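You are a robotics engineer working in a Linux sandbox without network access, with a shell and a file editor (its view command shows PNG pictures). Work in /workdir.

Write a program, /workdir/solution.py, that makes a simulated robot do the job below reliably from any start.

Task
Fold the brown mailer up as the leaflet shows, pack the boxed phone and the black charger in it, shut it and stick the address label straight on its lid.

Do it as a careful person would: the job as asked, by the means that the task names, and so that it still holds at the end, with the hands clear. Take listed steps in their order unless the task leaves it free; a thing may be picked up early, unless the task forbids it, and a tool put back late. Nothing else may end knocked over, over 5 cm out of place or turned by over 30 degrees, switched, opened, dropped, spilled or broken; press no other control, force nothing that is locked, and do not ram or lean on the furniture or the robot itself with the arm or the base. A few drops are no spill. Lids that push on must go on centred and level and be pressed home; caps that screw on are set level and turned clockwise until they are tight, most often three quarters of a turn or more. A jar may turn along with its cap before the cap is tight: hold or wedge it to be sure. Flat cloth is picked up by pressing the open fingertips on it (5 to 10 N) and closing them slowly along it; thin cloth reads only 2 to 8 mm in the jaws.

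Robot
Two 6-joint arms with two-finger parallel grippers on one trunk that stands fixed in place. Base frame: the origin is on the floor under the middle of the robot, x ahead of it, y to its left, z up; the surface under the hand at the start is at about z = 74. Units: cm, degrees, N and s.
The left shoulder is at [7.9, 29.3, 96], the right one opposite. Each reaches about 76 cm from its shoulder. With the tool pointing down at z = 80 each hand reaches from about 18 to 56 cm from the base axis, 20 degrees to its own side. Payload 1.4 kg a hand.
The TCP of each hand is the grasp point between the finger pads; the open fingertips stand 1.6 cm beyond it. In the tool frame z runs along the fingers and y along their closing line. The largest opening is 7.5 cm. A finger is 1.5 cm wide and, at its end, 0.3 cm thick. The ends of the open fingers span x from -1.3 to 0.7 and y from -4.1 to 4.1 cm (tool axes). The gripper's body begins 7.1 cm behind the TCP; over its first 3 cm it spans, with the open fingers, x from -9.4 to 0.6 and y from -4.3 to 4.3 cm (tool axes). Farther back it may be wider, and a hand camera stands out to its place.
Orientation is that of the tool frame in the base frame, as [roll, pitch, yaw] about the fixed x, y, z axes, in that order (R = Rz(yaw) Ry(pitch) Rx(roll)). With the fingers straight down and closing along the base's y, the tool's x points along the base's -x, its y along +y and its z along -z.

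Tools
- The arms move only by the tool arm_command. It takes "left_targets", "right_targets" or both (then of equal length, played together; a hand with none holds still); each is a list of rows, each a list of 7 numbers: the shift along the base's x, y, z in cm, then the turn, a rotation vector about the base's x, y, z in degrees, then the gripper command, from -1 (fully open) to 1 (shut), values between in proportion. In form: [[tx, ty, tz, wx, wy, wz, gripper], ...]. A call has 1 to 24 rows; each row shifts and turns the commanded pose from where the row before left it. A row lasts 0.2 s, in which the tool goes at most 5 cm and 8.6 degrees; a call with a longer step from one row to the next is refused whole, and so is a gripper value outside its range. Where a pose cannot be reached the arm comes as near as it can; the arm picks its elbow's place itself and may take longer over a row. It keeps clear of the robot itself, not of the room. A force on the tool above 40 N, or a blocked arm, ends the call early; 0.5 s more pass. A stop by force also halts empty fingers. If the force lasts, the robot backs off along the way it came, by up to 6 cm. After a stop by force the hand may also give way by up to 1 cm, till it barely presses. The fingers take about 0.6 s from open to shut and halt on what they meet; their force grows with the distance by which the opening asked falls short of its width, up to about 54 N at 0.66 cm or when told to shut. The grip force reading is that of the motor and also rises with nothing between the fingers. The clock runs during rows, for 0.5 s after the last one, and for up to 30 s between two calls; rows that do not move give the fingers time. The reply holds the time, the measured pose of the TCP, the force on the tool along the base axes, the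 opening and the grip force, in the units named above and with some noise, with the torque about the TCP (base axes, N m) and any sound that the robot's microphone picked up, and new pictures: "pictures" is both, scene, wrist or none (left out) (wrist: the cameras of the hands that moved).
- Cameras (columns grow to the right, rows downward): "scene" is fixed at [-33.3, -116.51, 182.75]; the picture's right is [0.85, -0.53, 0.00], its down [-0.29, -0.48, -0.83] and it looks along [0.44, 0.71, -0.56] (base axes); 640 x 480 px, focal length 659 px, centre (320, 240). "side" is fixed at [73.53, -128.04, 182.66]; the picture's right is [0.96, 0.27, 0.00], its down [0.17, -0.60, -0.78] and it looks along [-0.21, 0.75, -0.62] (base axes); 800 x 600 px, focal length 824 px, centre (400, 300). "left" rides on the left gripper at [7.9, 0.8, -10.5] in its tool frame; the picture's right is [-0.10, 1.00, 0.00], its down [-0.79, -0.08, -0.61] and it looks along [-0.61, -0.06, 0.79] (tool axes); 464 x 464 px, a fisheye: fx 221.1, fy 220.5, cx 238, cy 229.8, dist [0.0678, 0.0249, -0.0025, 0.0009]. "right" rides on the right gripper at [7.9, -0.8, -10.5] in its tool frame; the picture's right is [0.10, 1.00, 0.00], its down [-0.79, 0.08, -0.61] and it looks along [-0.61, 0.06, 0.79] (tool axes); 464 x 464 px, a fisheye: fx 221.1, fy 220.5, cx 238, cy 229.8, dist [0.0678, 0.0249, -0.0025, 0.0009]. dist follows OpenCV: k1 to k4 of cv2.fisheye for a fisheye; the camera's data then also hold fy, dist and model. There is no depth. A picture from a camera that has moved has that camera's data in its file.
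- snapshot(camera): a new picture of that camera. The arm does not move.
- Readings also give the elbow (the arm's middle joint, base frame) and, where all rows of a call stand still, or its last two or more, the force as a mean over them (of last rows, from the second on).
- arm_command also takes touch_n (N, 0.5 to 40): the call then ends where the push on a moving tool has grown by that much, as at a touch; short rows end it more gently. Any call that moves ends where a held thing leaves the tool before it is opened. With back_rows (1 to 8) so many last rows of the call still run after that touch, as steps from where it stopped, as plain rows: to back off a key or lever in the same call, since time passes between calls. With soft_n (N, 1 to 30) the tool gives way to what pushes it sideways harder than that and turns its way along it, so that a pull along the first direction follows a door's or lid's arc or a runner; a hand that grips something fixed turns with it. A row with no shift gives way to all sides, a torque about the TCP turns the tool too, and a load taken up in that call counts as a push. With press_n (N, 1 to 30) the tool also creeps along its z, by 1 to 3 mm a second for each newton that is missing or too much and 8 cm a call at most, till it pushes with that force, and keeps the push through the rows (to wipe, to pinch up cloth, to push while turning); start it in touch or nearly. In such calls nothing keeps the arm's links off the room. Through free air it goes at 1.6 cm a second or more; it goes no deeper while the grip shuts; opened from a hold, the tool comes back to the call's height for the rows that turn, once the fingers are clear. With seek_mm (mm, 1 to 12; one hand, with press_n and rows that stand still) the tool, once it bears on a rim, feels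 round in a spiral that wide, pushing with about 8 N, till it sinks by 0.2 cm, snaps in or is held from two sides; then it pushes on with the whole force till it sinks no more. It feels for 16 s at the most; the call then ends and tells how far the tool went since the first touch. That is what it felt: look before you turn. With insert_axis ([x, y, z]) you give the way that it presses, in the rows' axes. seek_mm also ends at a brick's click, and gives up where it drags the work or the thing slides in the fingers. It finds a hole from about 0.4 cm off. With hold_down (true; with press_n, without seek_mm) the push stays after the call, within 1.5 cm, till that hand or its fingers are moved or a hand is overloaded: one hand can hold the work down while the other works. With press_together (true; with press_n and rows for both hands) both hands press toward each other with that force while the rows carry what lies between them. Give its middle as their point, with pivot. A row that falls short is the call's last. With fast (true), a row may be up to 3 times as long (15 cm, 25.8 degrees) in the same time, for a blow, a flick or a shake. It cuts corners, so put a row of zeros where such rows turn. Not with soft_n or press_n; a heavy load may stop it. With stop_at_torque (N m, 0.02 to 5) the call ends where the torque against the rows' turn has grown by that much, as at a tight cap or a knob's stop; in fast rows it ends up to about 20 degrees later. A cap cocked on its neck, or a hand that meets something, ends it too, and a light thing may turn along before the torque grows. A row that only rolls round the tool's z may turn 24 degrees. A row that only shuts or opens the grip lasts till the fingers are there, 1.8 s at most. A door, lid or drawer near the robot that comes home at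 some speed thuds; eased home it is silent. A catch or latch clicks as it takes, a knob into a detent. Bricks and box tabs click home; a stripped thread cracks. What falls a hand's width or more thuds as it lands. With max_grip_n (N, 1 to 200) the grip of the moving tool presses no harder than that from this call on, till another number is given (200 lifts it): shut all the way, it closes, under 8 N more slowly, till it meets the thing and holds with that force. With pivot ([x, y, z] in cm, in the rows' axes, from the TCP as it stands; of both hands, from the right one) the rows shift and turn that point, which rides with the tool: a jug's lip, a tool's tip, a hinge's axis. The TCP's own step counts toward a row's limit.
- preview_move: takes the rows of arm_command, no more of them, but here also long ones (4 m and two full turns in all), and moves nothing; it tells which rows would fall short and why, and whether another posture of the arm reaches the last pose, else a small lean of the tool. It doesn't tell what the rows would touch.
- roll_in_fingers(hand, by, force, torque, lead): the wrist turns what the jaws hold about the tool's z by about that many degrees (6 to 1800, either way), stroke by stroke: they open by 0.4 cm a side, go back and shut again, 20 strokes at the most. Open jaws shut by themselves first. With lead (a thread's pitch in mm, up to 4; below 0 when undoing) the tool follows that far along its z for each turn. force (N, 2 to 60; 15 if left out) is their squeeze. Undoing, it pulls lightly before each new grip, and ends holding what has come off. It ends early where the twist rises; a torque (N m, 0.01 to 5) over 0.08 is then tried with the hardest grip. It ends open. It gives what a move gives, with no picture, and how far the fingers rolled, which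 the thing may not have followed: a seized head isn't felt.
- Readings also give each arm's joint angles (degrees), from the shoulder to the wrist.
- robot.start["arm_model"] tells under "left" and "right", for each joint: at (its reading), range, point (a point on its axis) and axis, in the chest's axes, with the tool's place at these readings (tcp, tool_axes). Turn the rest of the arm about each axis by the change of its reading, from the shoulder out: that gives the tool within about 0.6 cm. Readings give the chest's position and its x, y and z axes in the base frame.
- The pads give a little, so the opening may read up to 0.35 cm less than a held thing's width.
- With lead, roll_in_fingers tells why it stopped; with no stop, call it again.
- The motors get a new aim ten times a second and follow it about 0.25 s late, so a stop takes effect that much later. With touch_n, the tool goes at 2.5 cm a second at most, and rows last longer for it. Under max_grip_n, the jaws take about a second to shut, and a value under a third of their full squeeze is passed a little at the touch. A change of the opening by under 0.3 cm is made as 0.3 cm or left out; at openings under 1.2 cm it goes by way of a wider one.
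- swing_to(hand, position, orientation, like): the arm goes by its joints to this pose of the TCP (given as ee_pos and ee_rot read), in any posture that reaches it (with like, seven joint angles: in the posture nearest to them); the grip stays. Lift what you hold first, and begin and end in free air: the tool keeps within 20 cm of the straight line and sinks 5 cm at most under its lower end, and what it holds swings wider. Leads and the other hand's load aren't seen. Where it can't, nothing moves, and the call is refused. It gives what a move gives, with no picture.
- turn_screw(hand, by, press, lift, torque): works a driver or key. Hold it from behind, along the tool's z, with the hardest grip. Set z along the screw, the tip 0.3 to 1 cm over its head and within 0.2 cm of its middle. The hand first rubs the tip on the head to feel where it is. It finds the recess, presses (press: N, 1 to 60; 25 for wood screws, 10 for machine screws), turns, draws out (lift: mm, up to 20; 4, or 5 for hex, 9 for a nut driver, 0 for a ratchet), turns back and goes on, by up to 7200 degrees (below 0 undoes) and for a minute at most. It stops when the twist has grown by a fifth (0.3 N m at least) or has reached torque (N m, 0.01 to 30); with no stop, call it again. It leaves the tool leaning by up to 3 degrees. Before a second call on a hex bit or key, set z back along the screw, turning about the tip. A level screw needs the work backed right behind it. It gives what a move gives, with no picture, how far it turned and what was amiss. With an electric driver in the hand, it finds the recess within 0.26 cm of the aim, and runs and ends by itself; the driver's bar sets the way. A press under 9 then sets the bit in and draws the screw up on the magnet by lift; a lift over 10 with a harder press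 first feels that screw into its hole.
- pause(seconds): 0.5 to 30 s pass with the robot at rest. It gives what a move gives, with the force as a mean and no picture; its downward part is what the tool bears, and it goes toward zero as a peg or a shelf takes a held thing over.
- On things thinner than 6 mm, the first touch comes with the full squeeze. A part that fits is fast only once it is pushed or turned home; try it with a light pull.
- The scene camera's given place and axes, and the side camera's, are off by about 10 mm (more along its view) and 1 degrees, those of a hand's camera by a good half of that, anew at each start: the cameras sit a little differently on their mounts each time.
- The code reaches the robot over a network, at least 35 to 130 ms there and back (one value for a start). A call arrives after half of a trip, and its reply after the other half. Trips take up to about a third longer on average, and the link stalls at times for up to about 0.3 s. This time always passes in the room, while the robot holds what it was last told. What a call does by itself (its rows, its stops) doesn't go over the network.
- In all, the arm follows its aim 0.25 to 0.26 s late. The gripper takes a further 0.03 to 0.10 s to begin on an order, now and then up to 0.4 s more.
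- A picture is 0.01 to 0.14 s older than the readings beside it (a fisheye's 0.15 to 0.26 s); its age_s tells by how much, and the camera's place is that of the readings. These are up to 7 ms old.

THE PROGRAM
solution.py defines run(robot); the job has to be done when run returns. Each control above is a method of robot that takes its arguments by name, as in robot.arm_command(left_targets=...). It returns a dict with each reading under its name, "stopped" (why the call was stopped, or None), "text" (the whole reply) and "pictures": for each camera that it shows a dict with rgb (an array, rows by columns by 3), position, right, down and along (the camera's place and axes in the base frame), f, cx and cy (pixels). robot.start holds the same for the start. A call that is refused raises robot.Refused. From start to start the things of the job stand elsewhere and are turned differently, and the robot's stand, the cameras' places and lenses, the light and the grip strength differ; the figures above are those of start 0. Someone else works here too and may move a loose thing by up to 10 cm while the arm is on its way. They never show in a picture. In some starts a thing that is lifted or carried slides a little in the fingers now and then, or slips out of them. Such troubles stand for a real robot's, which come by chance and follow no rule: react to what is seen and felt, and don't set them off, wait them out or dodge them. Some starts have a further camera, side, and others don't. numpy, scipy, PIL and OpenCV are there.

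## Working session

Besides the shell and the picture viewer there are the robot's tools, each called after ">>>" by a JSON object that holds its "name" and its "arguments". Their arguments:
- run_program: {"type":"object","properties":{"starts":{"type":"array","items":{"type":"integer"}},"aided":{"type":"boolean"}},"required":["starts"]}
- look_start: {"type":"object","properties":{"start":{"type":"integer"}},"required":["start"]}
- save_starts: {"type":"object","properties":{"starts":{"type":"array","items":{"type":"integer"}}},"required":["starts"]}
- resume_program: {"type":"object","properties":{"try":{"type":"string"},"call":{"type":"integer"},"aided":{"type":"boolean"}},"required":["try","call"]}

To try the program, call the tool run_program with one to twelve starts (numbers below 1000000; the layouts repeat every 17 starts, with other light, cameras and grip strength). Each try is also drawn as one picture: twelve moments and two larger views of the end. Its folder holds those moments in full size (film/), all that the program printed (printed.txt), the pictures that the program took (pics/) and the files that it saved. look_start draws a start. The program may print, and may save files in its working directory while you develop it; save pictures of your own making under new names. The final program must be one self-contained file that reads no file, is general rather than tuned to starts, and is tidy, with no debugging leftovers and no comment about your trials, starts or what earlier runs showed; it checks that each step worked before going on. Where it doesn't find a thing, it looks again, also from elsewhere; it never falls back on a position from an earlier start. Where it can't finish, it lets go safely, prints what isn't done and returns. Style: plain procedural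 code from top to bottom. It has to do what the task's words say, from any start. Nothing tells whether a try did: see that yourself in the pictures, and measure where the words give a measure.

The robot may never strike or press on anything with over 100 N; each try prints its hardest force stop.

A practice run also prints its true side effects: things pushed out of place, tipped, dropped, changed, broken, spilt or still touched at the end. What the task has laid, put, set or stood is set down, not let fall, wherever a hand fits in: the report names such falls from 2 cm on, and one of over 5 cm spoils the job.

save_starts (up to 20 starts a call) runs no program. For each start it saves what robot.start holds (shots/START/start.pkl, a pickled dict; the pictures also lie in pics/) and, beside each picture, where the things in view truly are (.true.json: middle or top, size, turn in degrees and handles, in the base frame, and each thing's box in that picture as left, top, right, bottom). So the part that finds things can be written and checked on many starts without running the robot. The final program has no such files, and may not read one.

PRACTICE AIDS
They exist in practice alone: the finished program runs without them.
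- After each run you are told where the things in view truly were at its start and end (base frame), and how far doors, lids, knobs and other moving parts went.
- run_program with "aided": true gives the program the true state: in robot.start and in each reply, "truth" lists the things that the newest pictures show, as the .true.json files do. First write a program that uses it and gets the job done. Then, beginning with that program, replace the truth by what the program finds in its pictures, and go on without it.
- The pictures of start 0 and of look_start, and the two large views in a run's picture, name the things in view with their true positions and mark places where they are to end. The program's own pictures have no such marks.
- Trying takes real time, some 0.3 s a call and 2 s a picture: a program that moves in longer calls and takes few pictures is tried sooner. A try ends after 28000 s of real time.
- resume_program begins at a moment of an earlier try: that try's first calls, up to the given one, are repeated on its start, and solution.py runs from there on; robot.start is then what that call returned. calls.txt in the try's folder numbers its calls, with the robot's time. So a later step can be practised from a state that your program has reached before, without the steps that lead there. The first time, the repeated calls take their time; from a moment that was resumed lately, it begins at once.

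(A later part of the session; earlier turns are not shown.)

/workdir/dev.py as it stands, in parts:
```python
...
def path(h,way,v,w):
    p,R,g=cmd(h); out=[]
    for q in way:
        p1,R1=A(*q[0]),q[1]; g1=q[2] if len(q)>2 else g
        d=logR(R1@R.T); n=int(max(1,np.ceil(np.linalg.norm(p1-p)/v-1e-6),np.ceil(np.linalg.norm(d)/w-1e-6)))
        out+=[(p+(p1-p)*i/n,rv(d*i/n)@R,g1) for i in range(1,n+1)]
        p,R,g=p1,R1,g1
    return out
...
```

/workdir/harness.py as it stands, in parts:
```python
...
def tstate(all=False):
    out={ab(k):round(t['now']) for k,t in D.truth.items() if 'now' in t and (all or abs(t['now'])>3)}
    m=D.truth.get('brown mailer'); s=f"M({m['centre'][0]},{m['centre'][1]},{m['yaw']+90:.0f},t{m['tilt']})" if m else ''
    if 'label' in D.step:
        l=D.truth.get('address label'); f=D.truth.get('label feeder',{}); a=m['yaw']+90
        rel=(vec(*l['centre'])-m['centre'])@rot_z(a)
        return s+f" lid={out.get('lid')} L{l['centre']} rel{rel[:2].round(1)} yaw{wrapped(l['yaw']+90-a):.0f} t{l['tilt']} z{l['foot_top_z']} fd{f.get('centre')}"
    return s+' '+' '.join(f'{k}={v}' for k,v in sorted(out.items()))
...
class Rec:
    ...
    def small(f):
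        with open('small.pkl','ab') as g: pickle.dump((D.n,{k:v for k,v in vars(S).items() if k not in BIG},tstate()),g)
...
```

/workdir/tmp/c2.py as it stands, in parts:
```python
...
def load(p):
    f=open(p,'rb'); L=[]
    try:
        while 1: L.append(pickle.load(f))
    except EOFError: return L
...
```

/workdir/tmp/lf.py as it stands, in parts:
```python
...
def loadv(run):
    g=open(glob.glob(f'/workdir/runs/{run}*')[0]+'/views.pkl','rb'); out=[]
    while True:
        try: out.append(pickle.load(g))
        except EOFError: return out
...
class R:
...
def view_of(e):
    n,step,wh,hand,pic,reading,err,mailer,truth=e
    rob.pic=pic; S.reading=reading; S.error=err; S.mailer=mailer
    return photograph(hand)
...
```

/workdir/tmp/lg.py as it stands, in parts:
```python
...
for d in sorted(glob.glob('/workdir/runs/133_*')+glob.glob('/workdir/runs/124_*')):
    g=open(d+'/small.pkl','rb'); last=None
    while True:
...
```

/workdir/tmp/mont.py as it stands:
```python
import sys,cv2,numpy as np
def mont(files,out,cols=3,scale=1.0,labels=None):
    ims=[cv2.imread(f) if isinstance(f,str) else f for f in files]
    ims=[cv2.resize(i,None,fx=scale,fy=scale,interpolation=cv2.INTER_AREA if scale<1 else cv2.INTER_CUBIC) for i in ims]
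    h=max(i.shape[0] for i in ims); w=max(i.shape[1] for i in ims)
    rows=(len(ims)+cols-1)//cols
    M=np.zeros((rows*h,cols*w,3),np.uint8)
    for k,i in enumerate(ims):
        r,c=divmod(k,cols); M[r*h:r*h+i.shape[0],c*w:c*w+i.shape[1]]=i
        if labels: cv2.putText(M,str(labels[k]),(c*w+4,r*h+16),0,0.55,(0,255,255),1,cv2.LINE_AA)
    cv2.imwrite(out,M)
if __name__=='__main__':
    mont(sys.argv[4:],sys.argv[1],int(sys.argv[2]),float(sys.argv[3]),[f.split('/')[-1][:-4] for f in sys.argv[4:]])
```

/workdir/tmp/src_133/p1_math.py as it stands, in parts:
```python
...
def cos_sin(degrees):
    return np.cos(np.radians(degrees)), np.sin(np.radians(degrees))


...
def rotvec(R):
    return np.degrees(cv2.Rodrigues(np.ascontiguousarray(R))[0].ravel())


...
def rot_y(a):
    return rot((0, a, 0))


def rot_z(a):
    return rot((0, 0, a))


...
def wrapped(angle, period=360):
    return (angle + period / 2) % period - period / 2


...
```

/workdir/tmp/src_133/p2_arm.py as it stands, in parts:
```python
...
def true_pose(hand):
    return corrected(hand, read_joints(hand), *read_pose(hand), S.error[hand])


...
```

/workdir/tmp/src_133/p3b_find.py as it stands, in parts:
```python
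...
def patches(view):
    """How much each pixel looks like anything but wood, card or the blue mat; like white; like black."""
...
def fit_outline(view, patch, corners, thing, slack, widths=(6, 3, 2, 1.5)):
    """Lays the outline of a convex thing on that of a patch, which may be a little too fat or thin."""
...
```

```bash
cd /workdir; for s in 137 141; do awk '/^== 20/{p=1} p' runs/133_start$s/log.txt | head -20 | sed 's/  */ /g; s/\[ /[/g; s/fd\[.*//' | cut -c1-200; done
```

```text
== 20 take the label @475
#476 take_label:69>spot:84 L[-12.1 27.9 20. ] w0.00 g45 F[-3 -1 -1] 
 LOOK find label 0.89 [56.1 32.2] 40 | T [57.8, 30.5, 81.5] -52.0 0
#478 attempt:66>take_label:72 L[-8.1 25. 11.9] w4.44 g0 F[0 0 2] 
 LOOK find label 0.87 [55.8 31.7] 40 | T [57.8, 30.5, 81.5] -52.0 0
#480 attempt:66>take_label:81 L[-8.3 24.4 8.3] w4.44 g0 F[0 1 0] 
#481 attempt:66>take_label:82 L[-7.5 27.1 8.2] w4.44 g0 F[-4 2 0] 
#482 attempt:66>take_label:83 L[-7.4 26.8 8.9] w0.00 g59 F[-3 -3 3] 
#483 attempt:66>take_label:85 L[-7.5 26.8 9.1] w0.00 g59 F[0 -4 0] 
#484 attempt:66>take_label:85 L[-7.6 26.9 9.1] w0.00 g58 F[-1 -5 1] 
#485 attempt:66>take_label:85 L[-7.7 26.9 9.2] w0.00 g59 F[1 -3 2] 
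#486 attempt:66>take_label:85 L[-7.8 26.9 9.2] w0.00 g58 F[0 -4 2] 
#487 attempt:66>take_label:86 L[-7.4 27.7 16.5] w0.00 g58 F[-2 2 0] 
#488 attempt:66>label_taken:127 L[-2.7 10.4 15.9] w0.00 g58 F[2 -1 0] 
#489 attempt:66>label_taken:128 R[2. -0.1 16.3] w0.00 g43 F[2 2 1] 
#491 attempt:66>label_taken:130 L[-2.8 -2.7 13.5] w0.00 g59 F[-1 2 1] 
 LOOK label 0.6 [-0.77 -0.85 3.69] [-5.6 33.7 2.3] | T M(44.8,1.7,-41,t0) lid=None L[44.0, 1.4, 84.4] rel[-0.4 -0.8] yaw5 t49 z[80.7, 88.1] 
 done cpu 1s M(44.8,1.7,-41,t0) lid=None L[44.0, 1.4, 84.4] rel[-0.4 -0.8] yaw5 t49 z[80.7, 88.1] 
== 21 lay the label on the lid @493
#494 attempt:66>lay_label:150 L[-2. -3.1 13.7] w0.00 g59 F[-1 0 2] 
== 20 take the label @433
#434 take_label:69>spot:84 L[-31. 23. 19.7] w0.00 g38 F[0 0 0] 
 LOOK find label 0.78 [37.7 39.8] 11 | T [37.4, 39.1, 81.5] -80.0 0
#436 attempt:66>take_label:72 L[-30. 20.3 12. ] w4.53 g0 F[0 0 1] 
 LOOK find label 0.79 [37.8 39.7] 11 | T [37.4, 39.1, 81.5] -80.0 0
#438 attempt:66>take_label:81 L[-30.2 20.1 8.4] w4.53 g0 F[0 2 1] 
#439 attempt:66>take_label:82 L[-28.3 21.9 8.3] w4.53 g0 F[-2 0 2] 
#440 attempt:66>take_label:83 L[-28.1 22.1 9.2] w0.02 g51 F[-12 -7 14] 
#441 attempt:66>take_label:85 L[-28.1 22.1 9.3] w0.02 g51 F[-1 -1 0] 
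#442 attempt:66>take_label:85 L[-27.9 22.3 9.6] w0.02 g51 F[1 -1 1] 
#443 attempt:66>take_label:85 L[-27.9 22.5 9.8] w0.02 g51 F[-1 -2 2] 
#444 attempt:66>take_label:85 L[-28. 22.6 9.9] w0.02 g51 F[-2 -2 4] 
#445 attempt:66>take_label:86 L[-27.9 22.4 16.3] w0.02 g51 F[0 0 -1] 
#446 attempt:66>label_taken:127 L[-2.8 10. 16.9] w0.02 g51 F[-2 2 0] 
#447 attempt:66>label_taken:128 R[2. 0.3 16.5] w0.00 g39 F[-2 -2 -1] 
#449 attempt:66>label_taken:130 L[-2.2 -3.1 13.5] w0.02 g51 F[-1 2 0] 
 LOOK label 0.71 [0.3 -1.05 4.19] [-4.2 16.9 -0.4] | T M(42.7,2.0,-40,t0) lid=None L[42.7, 0.9, 85.5] rel[0.7 -0.8] yaw0 t23 z[82.9, 88.1] 
 done cpu 1s M(42.7,2.0,-40,t0) lid=None L[42.7, 0.9, 85.5] rel[0.7 -0.8] yaw0 t23 z[82.9, 88.1] 
== 21 lay the label on the lid @451
#452 attempt:66>lay_label:150 L[-2.6 -3.1 12. ] w0.02 g51 F[1 0 1] 
--
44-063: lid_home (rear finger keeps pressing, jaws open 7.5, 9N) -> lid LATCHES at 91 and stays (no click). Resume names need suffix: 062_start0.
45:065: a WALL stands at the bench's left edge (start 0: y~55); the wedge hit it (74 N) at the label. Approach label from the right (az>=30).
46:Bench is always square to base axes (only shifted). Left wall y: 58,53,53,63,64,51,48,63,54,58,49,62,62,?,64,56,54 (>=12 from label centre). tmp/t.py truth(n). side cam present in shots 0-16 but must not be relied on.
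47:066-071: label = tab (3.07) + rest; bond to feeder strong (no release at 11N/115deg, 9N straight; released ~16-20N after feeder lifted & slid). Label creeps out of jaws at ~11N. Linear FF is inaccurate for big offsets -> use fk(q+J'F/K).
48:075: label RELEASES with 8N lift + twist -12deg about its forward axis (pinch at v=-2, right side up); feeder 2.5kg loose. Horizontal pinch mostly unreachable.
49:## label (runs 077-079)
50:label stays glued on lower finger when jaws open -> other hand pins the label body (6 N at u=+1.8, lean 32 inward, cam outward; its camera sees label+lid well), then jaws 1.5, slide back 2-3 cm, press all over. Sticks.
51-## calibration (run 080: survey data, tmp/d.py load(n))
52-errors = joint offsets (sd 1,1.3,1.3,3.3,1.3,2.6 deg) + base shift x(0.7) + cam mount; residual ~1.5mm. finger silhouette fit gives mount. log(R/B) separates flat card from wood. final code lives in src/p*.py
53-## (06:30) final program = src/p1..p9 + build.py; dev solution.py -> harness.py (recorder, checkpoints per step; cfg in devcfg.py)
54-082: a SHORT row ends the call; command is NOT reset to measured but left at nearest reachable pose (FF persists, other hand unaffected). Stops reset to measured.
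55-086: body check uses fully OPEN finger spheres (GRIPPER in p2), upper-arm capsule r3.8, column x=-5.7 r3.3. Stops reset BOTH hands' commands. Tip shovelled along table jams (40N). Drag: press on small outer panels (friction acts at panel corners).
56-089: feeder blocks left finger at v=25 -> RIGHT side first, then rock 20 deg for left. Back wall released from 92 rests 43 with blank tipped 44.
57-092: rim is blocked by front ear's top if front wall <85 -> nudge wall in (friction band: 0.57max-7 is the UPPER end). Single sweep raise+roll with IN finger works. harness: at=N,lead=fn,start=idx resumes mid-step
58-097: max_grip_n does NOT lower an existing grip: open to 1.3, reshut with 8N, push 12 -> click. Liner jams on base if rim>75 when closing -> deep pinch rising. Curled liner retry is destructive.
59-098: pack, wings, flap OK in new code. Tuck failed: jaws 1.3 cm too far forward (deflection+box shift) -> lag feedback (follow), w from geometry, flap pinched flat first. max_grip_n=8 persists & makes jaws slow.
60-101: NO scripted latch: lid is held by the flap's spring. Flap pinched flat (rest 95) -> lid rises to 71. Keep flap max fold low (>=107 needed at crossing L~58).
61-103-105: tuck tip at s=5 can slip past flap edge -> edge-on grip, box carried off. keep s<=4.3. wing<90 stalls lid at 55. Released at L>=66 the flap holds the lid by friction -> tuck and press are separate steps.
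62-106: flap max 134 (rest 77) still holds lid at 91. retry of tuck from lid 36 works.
```

```bash
cd /workdir; cat tmp/lf2.py; cat tmp/ed.py; cat > tmp/lb.py <<'EOF'
import sys; sys.path.insert(0,'/workdir/tmp')
from lf import *
from mont import mont
ims=[];labs=[]
for run in sys.argv[1:]:
  for e in loadv(run):
    if 'see_label' in e[2] or 'see_held' in e[2]:
        T=e[-1]['address label']
        ims.append(e[4]['rgb'][::-1,::-1,::-1].copy()); labs.append(f"{run[-3:]} {e[0]} t{T['tilt']}")
mont(ims[:15],'/workdir/tmp/a.png',5,0.75,labs[:15])
EOF
python tmp/lb.py 133_start136 133_start152
```

```text
from lf import *
from mont import mont
def overlay(e,box,v,scale=3,crop=(130,60,400,330)):
    im=cv2.resize(e[4]['rgb'][...,::-1].astype(np.uint8),None,fx=scale,fy=scale,interpolation=cv2.INTER_CUBIC)
    im=np.clip(im*1.5,0,255).astype(np.uint8)
    if box is not None:
        panel,points,halves,_=placed_edges(box.origin,box.axes,box.folds,v.position)
        for p,a,b in zip(panel,project(v,points-halves*.6),project(v,points+halves*.6)):
            col=(0,0,255) if NAMES[p]=='lid' else (0,255,0)
            cv2.line(im,tuple(np.round((a+.5)*scale).astype(int)),tuple(np.round((b+.5)*scale).astype(int)),col,1)
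    return im[::-1,::-1][crop[1]*scale:crop[3]*scale,crop[0]*scale:crop[2]*scale].copy()
if __name__=='__main__':
    ims=[]
    e=[e for e in loadv('124_start119') if e[0]==432][0]; v=view_of(e); print(S.mailer.origin,heading(S.mailer.axes),S.mailer.folds,e[-1]['brown mailer'])
    ims.append(overlay(e,None,v,2,(60,200,340,464)))
    for dv,dz in ((0,0),(-1.3,0.3)):
        g=SimpleNamespace(**vars(S.mailer)); g.origin=g.origin+g.axes@(0,dv,dz)
        box,_=fit_mailer([v],g,vec(0.6,0.6,0.4,1.5,1.5,2),np.full(6,1e-3),{'lid':1.5,'back':1.5},reach=8)
        print(box.score,box.match,(box.origin-S.mailer.origin)@S.mailer.axes); ims.append(overlay(e,box,v,2,(60,200,340,464)))
    mont(ims,'/workdir/tmp/a.png',3,1.,['raw','a','b'])
def sub(path,a,b):
    path='/workdir/src/'+path; s=open(path).read(); assert s.count(a)==1,(path,a,s.count(a)); open(path,'w').write(s.replace(a,b))
```

View /workdir/tmp/a.png

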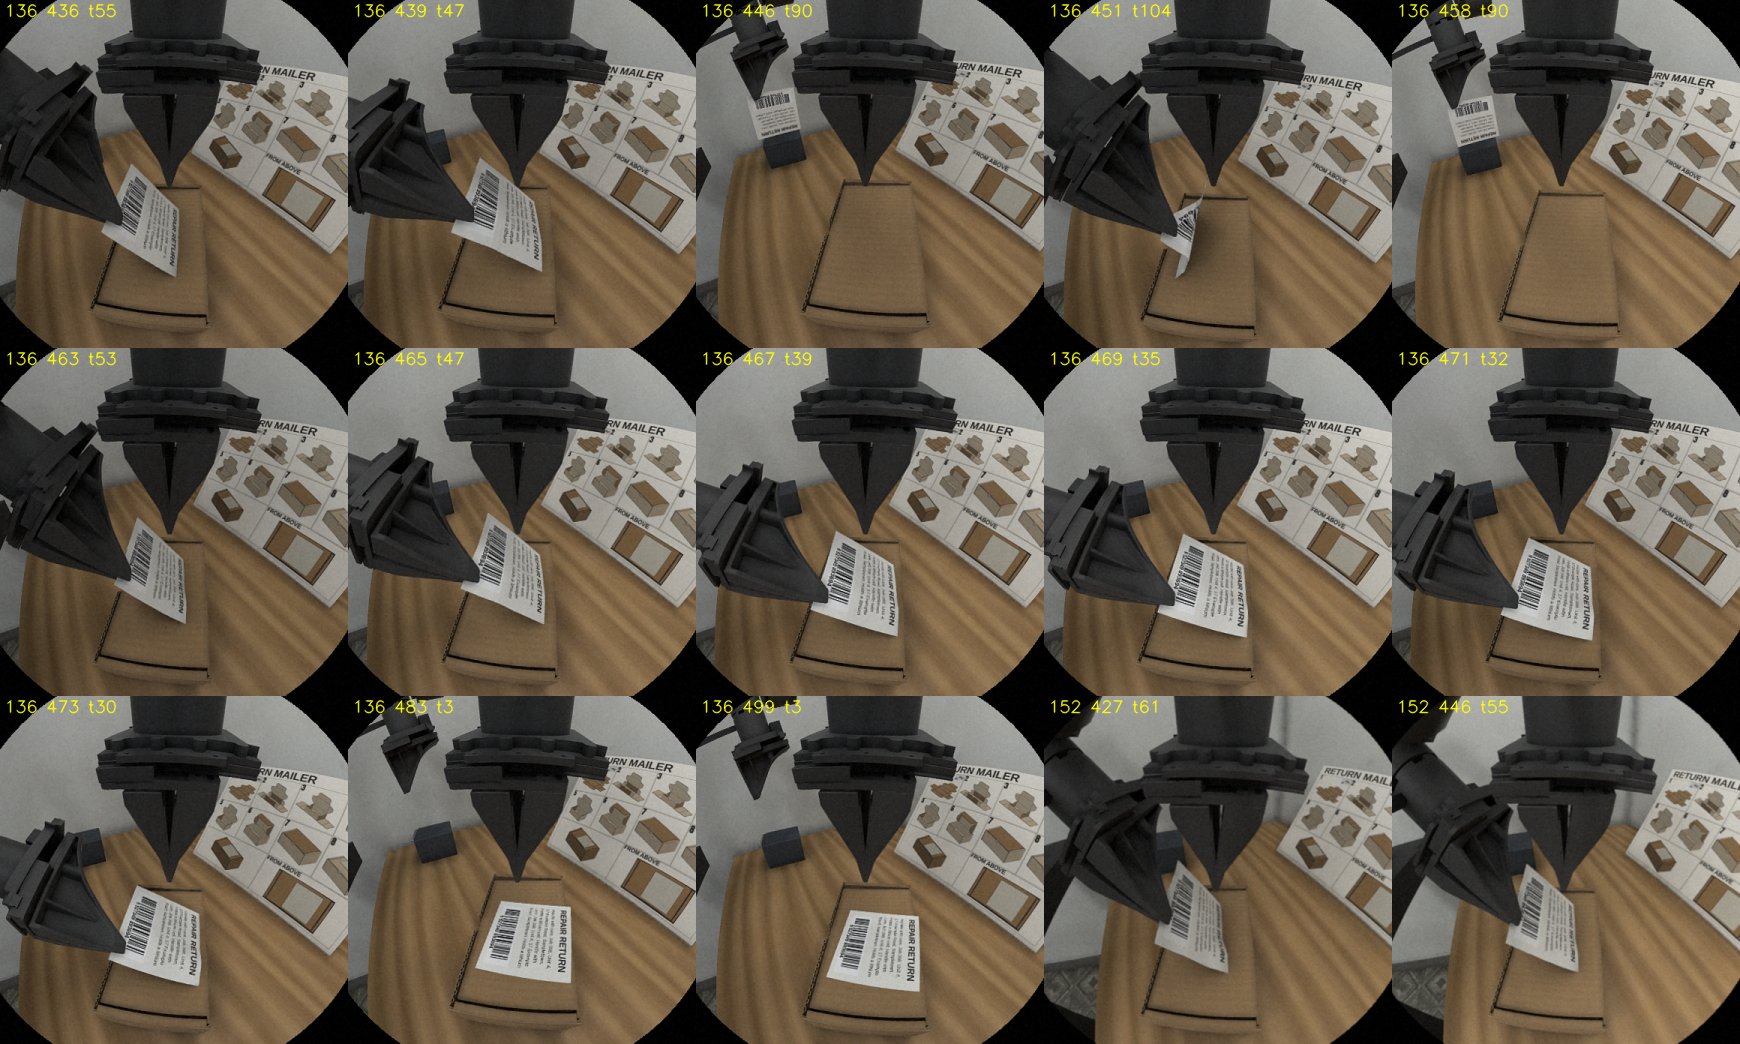

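```bash
cd /workdir; cat > tmp/lb2.py <<'EOF'
import sys; sys.path.insert(0,'/workdir/tmp')
from lf import *
import time
def smalls(run):
    g=open(glob.glob(f'/workdir/runs/{run}*')[0]+'/small.pkl','rb'); out=[]
    while True:
        try: out.append(pickle.load(g))
        except EOFError: return out
def fits(view,guess,pairs):
    length,width,_=SIZE['label']; white=patches(view)[1]; out=[]
    for (bend,droop),u,v in product(pairs,(0,-1,1),(0,-1.2,1.2)):
        c,s=cos_sin(bend)
        corners=np.array([(x,y,z) for y in (-width/2,width/2) for x,z in ((HINGE-TAB*c,TAB*s),(HINGE,0),(length/2,0))])
        start=SimpleNamespace(origin=guess.origin+guess.axes@(u,v,-droop/30),axes=guess.axes@rot_y(droop))
        f=fit_outline(view,white,corners,start,vec(1,1,.7,4,6,5)); f.bend=bend; f.droop=droop; out.append(f)
    return out
for run in sys.argv[1:]:
  sm=smalls(run)
  for e in loadv(run):
    if 'see_label' in e[2] and 'press' not in e[1]:
        st=[s for s in sm if s[0]>=e[0]][0][1]; lid=st['lid']; T=e[-1]['address label']
        if T['tilt']>80 or T['foot_top_z'][1]<81.3: continue
        v=view_of(e); p,R=true_pose('left'); steep=np.degrees(np.arcsin(-R[2,2])); tip=p+R[:,2]*TIP
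        o=vec(*lid.origin[:2],0)+lid.axes@(0,-1,0); o[2]=tip[2]-1.5*np.sin(np.radians(steep))
        guess=SimpleNamespace(origin=o,axes=lid.axes)
        fs=fits(v,guess,[(steep-d+k,d) for d in (-5,10,25,40,55) for k in (-10,0,10)])
        b=max(fs,key=lambda f:f.match); m=e[-1]['brown mailer']; a=m['yaw']+90
        print(run[-3:],e[0],f'steep {steep:.0f} best m{b.match:.2f} bend {b.bend:.0f} from {b.droop}',(b.origin-lid.origin)@lid.axes,rotvec(lid.axes.T@b.axes).round(0),'| T t',T['tilt'],'yaw',wrapped(T['yaw']+90-a),((vec(*T['centre'])-m['centre'])@rot_z(a)).round(1),T['foot_top_z'])
EOF
time python tmp/lb2.py 133_start136 133_start137 133_start152 133_start142 133_start141 133_start145
```

```text
136 436 steep 51 best m0.88 bend -4 from 55 [-0.48 -0.53  3.83] [-1. 55.  1.] | T t 55 yaw 3.0 [-0.6 -0.6 10.4] [80.7, 88.3]
136 439 steep 32 best m0.74 bend -13 from 55 [ 0.68 -0.74  5.33] [-3. 51.  5.] | T t 47 yaw 7.0 [ 0.3 -0.9 11.8] [82.3, 89.4]
136 463 steep 49 best m0.86 bend 4 from 55 [-0.16  0.29  3.6 ] [-2. 53.  4.] | T t 53 yaw 5.0 [-0.3  0.  10.3] [80.7, 88.1]
136 465 steep 31 best m0.79 bend -14 from 55 [ 1.03 -0.22  4.92] [-1. 52.  3.] | T t 47 yaw 5.0 [ 0.5 -0.5 11.4] [82.0, 89.0]
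136 467 steep 28 best m0.89 bend -2 from 40 [ 1.1  -1.14  3.37] [ 1. 41.  3.] | T t 39 yaw 3.0 [ 0.8 -1.3  9.8] [80.8, 87.0]
136 469 steep 28 best m0.91 bend -2 from 40 [ 1.09 -1.22  3.16] [ 2. 38.  2.] | T t 35 yaw 2.0 [ 0.8 -1.3  9.5] [80.8, 86.5]
136 471 steep 28 best m0.90 bend -2 from 40 [ 0.76 -1.41  2.89] [ 1. 36.  2.] | T t 32 yaw 0.0 [ 0.5 -1.5  9.3] [80.8, 86.0]
136 473 steep 27 best m0.87 bend -3 from 40 [ 0.65 -1.11  2.77] [ 2. 34.  1.] | T t 30 yaw -1.0 [ 0.4 -1.2  9.1] [80.8, 85.7]
137 492 steep 34 best m0.82 bend -6 from 40 [ 0.06 -0.74  3.89] [-3. 49.  2.] | T t 49 yaw 5.0 [-0.4 -0.8 10.3] [80.7, 88.1]
137 495 steep 28 best m0.81 bend -2 from 40 [ 1.09 -1.05  4.45] [-1. 47.  2.] | T t 44 yaw 4.0 [ 0.6 -1.  10.9] [81.7, 88.4]
137 497 steep 28 best m0.85 bend -2 from 40 [ 0.76 -1.2   3.6 ] [ 1. 45.  1.] | T t 44 yaw 2.0 [ 0.3 -1.2 10. ] [80.7, 87.5]
137 499 steep 28 best m0.92 bend -2 from 40 [ 0.38 -1.42  3.31] [-0. 41.  1.] | T t 39 yaw 2.0 [-0.  -1.3  9.6] [80.7, 86.7]
137 501 steep 29 best m0.92 bend -1 from 40 [ 0.29 -1.32  3.22] [ 0. 40. -0.] | T t 37 yaw 0.0 [-0.1 -1.3  9.6] [80.7, 86.6]
152 427 steep 52 best m0.71 bend -3 from 55 [-0.76  0.06  4.05] [ 5. 59.  5.] | T t 61 yaw 4.0 [-0.7 -0.3 10.8] [80.7, 89.2]
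152 446 steep 52 best m0.81 bend -3 from 55 [-0.39 -0.08  4.36] [ 3. 54.  6.] | T t 55 yaw 4.0 [-0.5 -0.1 10.7] [80.7, 88.9]
152 449 steep 33 best m0.81 bend -7 from 40 [ 1.22 -0.64  4.95] [ 4. 42.  6.] | T t 43 yaw 5.0 [ 1.1 -0.7 11.2] [81.8, 88.9]
152 451 steep 29 best m0.84 bend -11 from 40 [ 1.43 -0.72  3.13] [ 4. 35.  7.] | T t 34 yaw 4.0 [ 1.4 -0.8  9.4] [80.5, 86.5]
152 453 steep 28 best m0.87 bend 13 from 25 [ 0.82 -1.35  2.57] [ 3. 23.  4.] | T t 29 yaw 1.0 [ 0.9 -1.3  9.1] [80.7, 85.6]
152 455 steep 28 best m0.88 bend 13 from 25 [ 0.7  -1.07  2.25] [ 2. 21.  1.] | T t 24 yaw -2.0 [ 0.8 -1.   8.7] [80.8, 84.8]
152 457 steep 28 best m0.88 bend 18 from 10 [ 0.31 -0.83  1.8 ] [ 2. 12. -1.] | T t 21 yaw -2.0 [ 0.5 -0.8  8.5] [80.8, 84.4]
152 459 steep 28 best m0.89 bend 18 from 10 [ 0.3  -0.81  1.5 ] [ 2. 10. -1.] | T t 18 yaw -2.0 [ 0.5 -0.8  8.3] [80.8, 84.0]
152 461 steep 28 best m0.90 bend 18 from 10 [ 0.19 -0.82  1.35] [ 2.  9. -1.] | T t 15 yaw -2.0 [ 0.3 -0.7  8.1] [80.8, 83.7]
142 421 steep 34 best m0.68 bend 49 from -5 [ 0.84 -0.99  5.64] [ 2. -7.  1.] | T t 11 yaw 1.0 [ 0.8 -0.9 12.6] [85.4, 88.0]
142 424 steep 35 best m0.72 bend 40 from -5 [ 0.4  -1.19  3.31] [ 1. -6.  0.] | T t 11 yaw 0.0 [ 0.5 -1.  10.3] [83.2, 85.7]
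142 426 steep 34 best m0.69 bend 39 from -5 [-0.11 -1.24  1.96] [-0. -5.  0.] | T t 11 yaw 0.0 [ 0.  -1.1  9. ] [81.8, 84.4]
141 450 steep 48 best m0.73 bend 23 from 25 [ 0.52 -1.02  4.28] [-1. 25.  1.] | T t 23 yaw 0.0 [ 0.7 -0.8 11.4] [82.9, 88.1]
141 453 steep 37 best m0.80 bend 17 from 10 [ 0.43 -0.88  3.52] [-1. 10.  1.] | T t 14 yaw 2.0 [ 0.6 -0.8 10.6] [82.7, 86.7]
141 455 steep 35 best m0.85 bend 15 from 10 [ 0.15 -0.81  1.25] [ 1. 10.  1.] | T t 13 yaw 2.0 [ 0.4 -0.7  8.5] [80.8, 84.4]
141 457 steep 34 best m0.85 bend 14 from 10 [ 0.09 -0.86  1.05] [2. 9. 0.] | T t 13 yaw 0.0 [ 0.3 -0.8  8.3] [80.8, 84.1]
145 424 steep 31 best m0.55 bend 46 from -5 [ 0.94 -1.31  4.96] [ 1. -8.  1.] | T t 22 yaw 0.0 [ 0.9 -1.4 11.8] [84.1, 87.6]
145 427 steep 32 best m0.54 bend 47 from -5 [-0.14 -1.19  2.63] [ 1. -8. -0.] | T t 22 yaw -2.0 [-0.  -1.4  9.4] [81.7, 85.3]
145 429 steep 32 best m0.55 bend 47 from -5 [-0.16 -1.22  1.31] [-0. -7. -0.] | T t 22 yaw -2.0 [ 0.  -1.3  8. ] [80.4, 83.8]
145 431 steep 33 best m0.55 bend 48 from -5 [-0.11 -1.18  1.16] [ 1. -7. -1.] | T t 21 yaw -2.0 [ 0.  -1.3  7.9] [80.4, 83.6]
real	0m12.593s
user	0m12.392s
sys	0m0.252s
```

```bash
cd /workdir; cat > tmp/lb.py <<'EOF'
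import sys; sys.path.insert(0,'/workdir/tmp')
from lf import *
from mont import mont
ims=[];labs=[]
for run in sys.argv[1:]:
  es=[e for e in loadv(run) if 'see_label' in e[2] and e[-1]['address label']['foot_top_z'][1]>81.3]
  for e in (es[0],es[-1]):
        T=e[-1]['address label']
        ims.append(e[4]['rgb'][::-1,::-1,::-1][190:430,60:340].copy()); labs.append(f"{run[-3:]} {e[0]} t{T['tilt']}")
mont(ims[:12],'/workdir/tmp/a.png',4,1.6,labs[:12])
EOF
python tmp/lb.py 133_start145 133_start142 133_start138 133_start150 133_start146 133_start139
```

```text
(no output)
```

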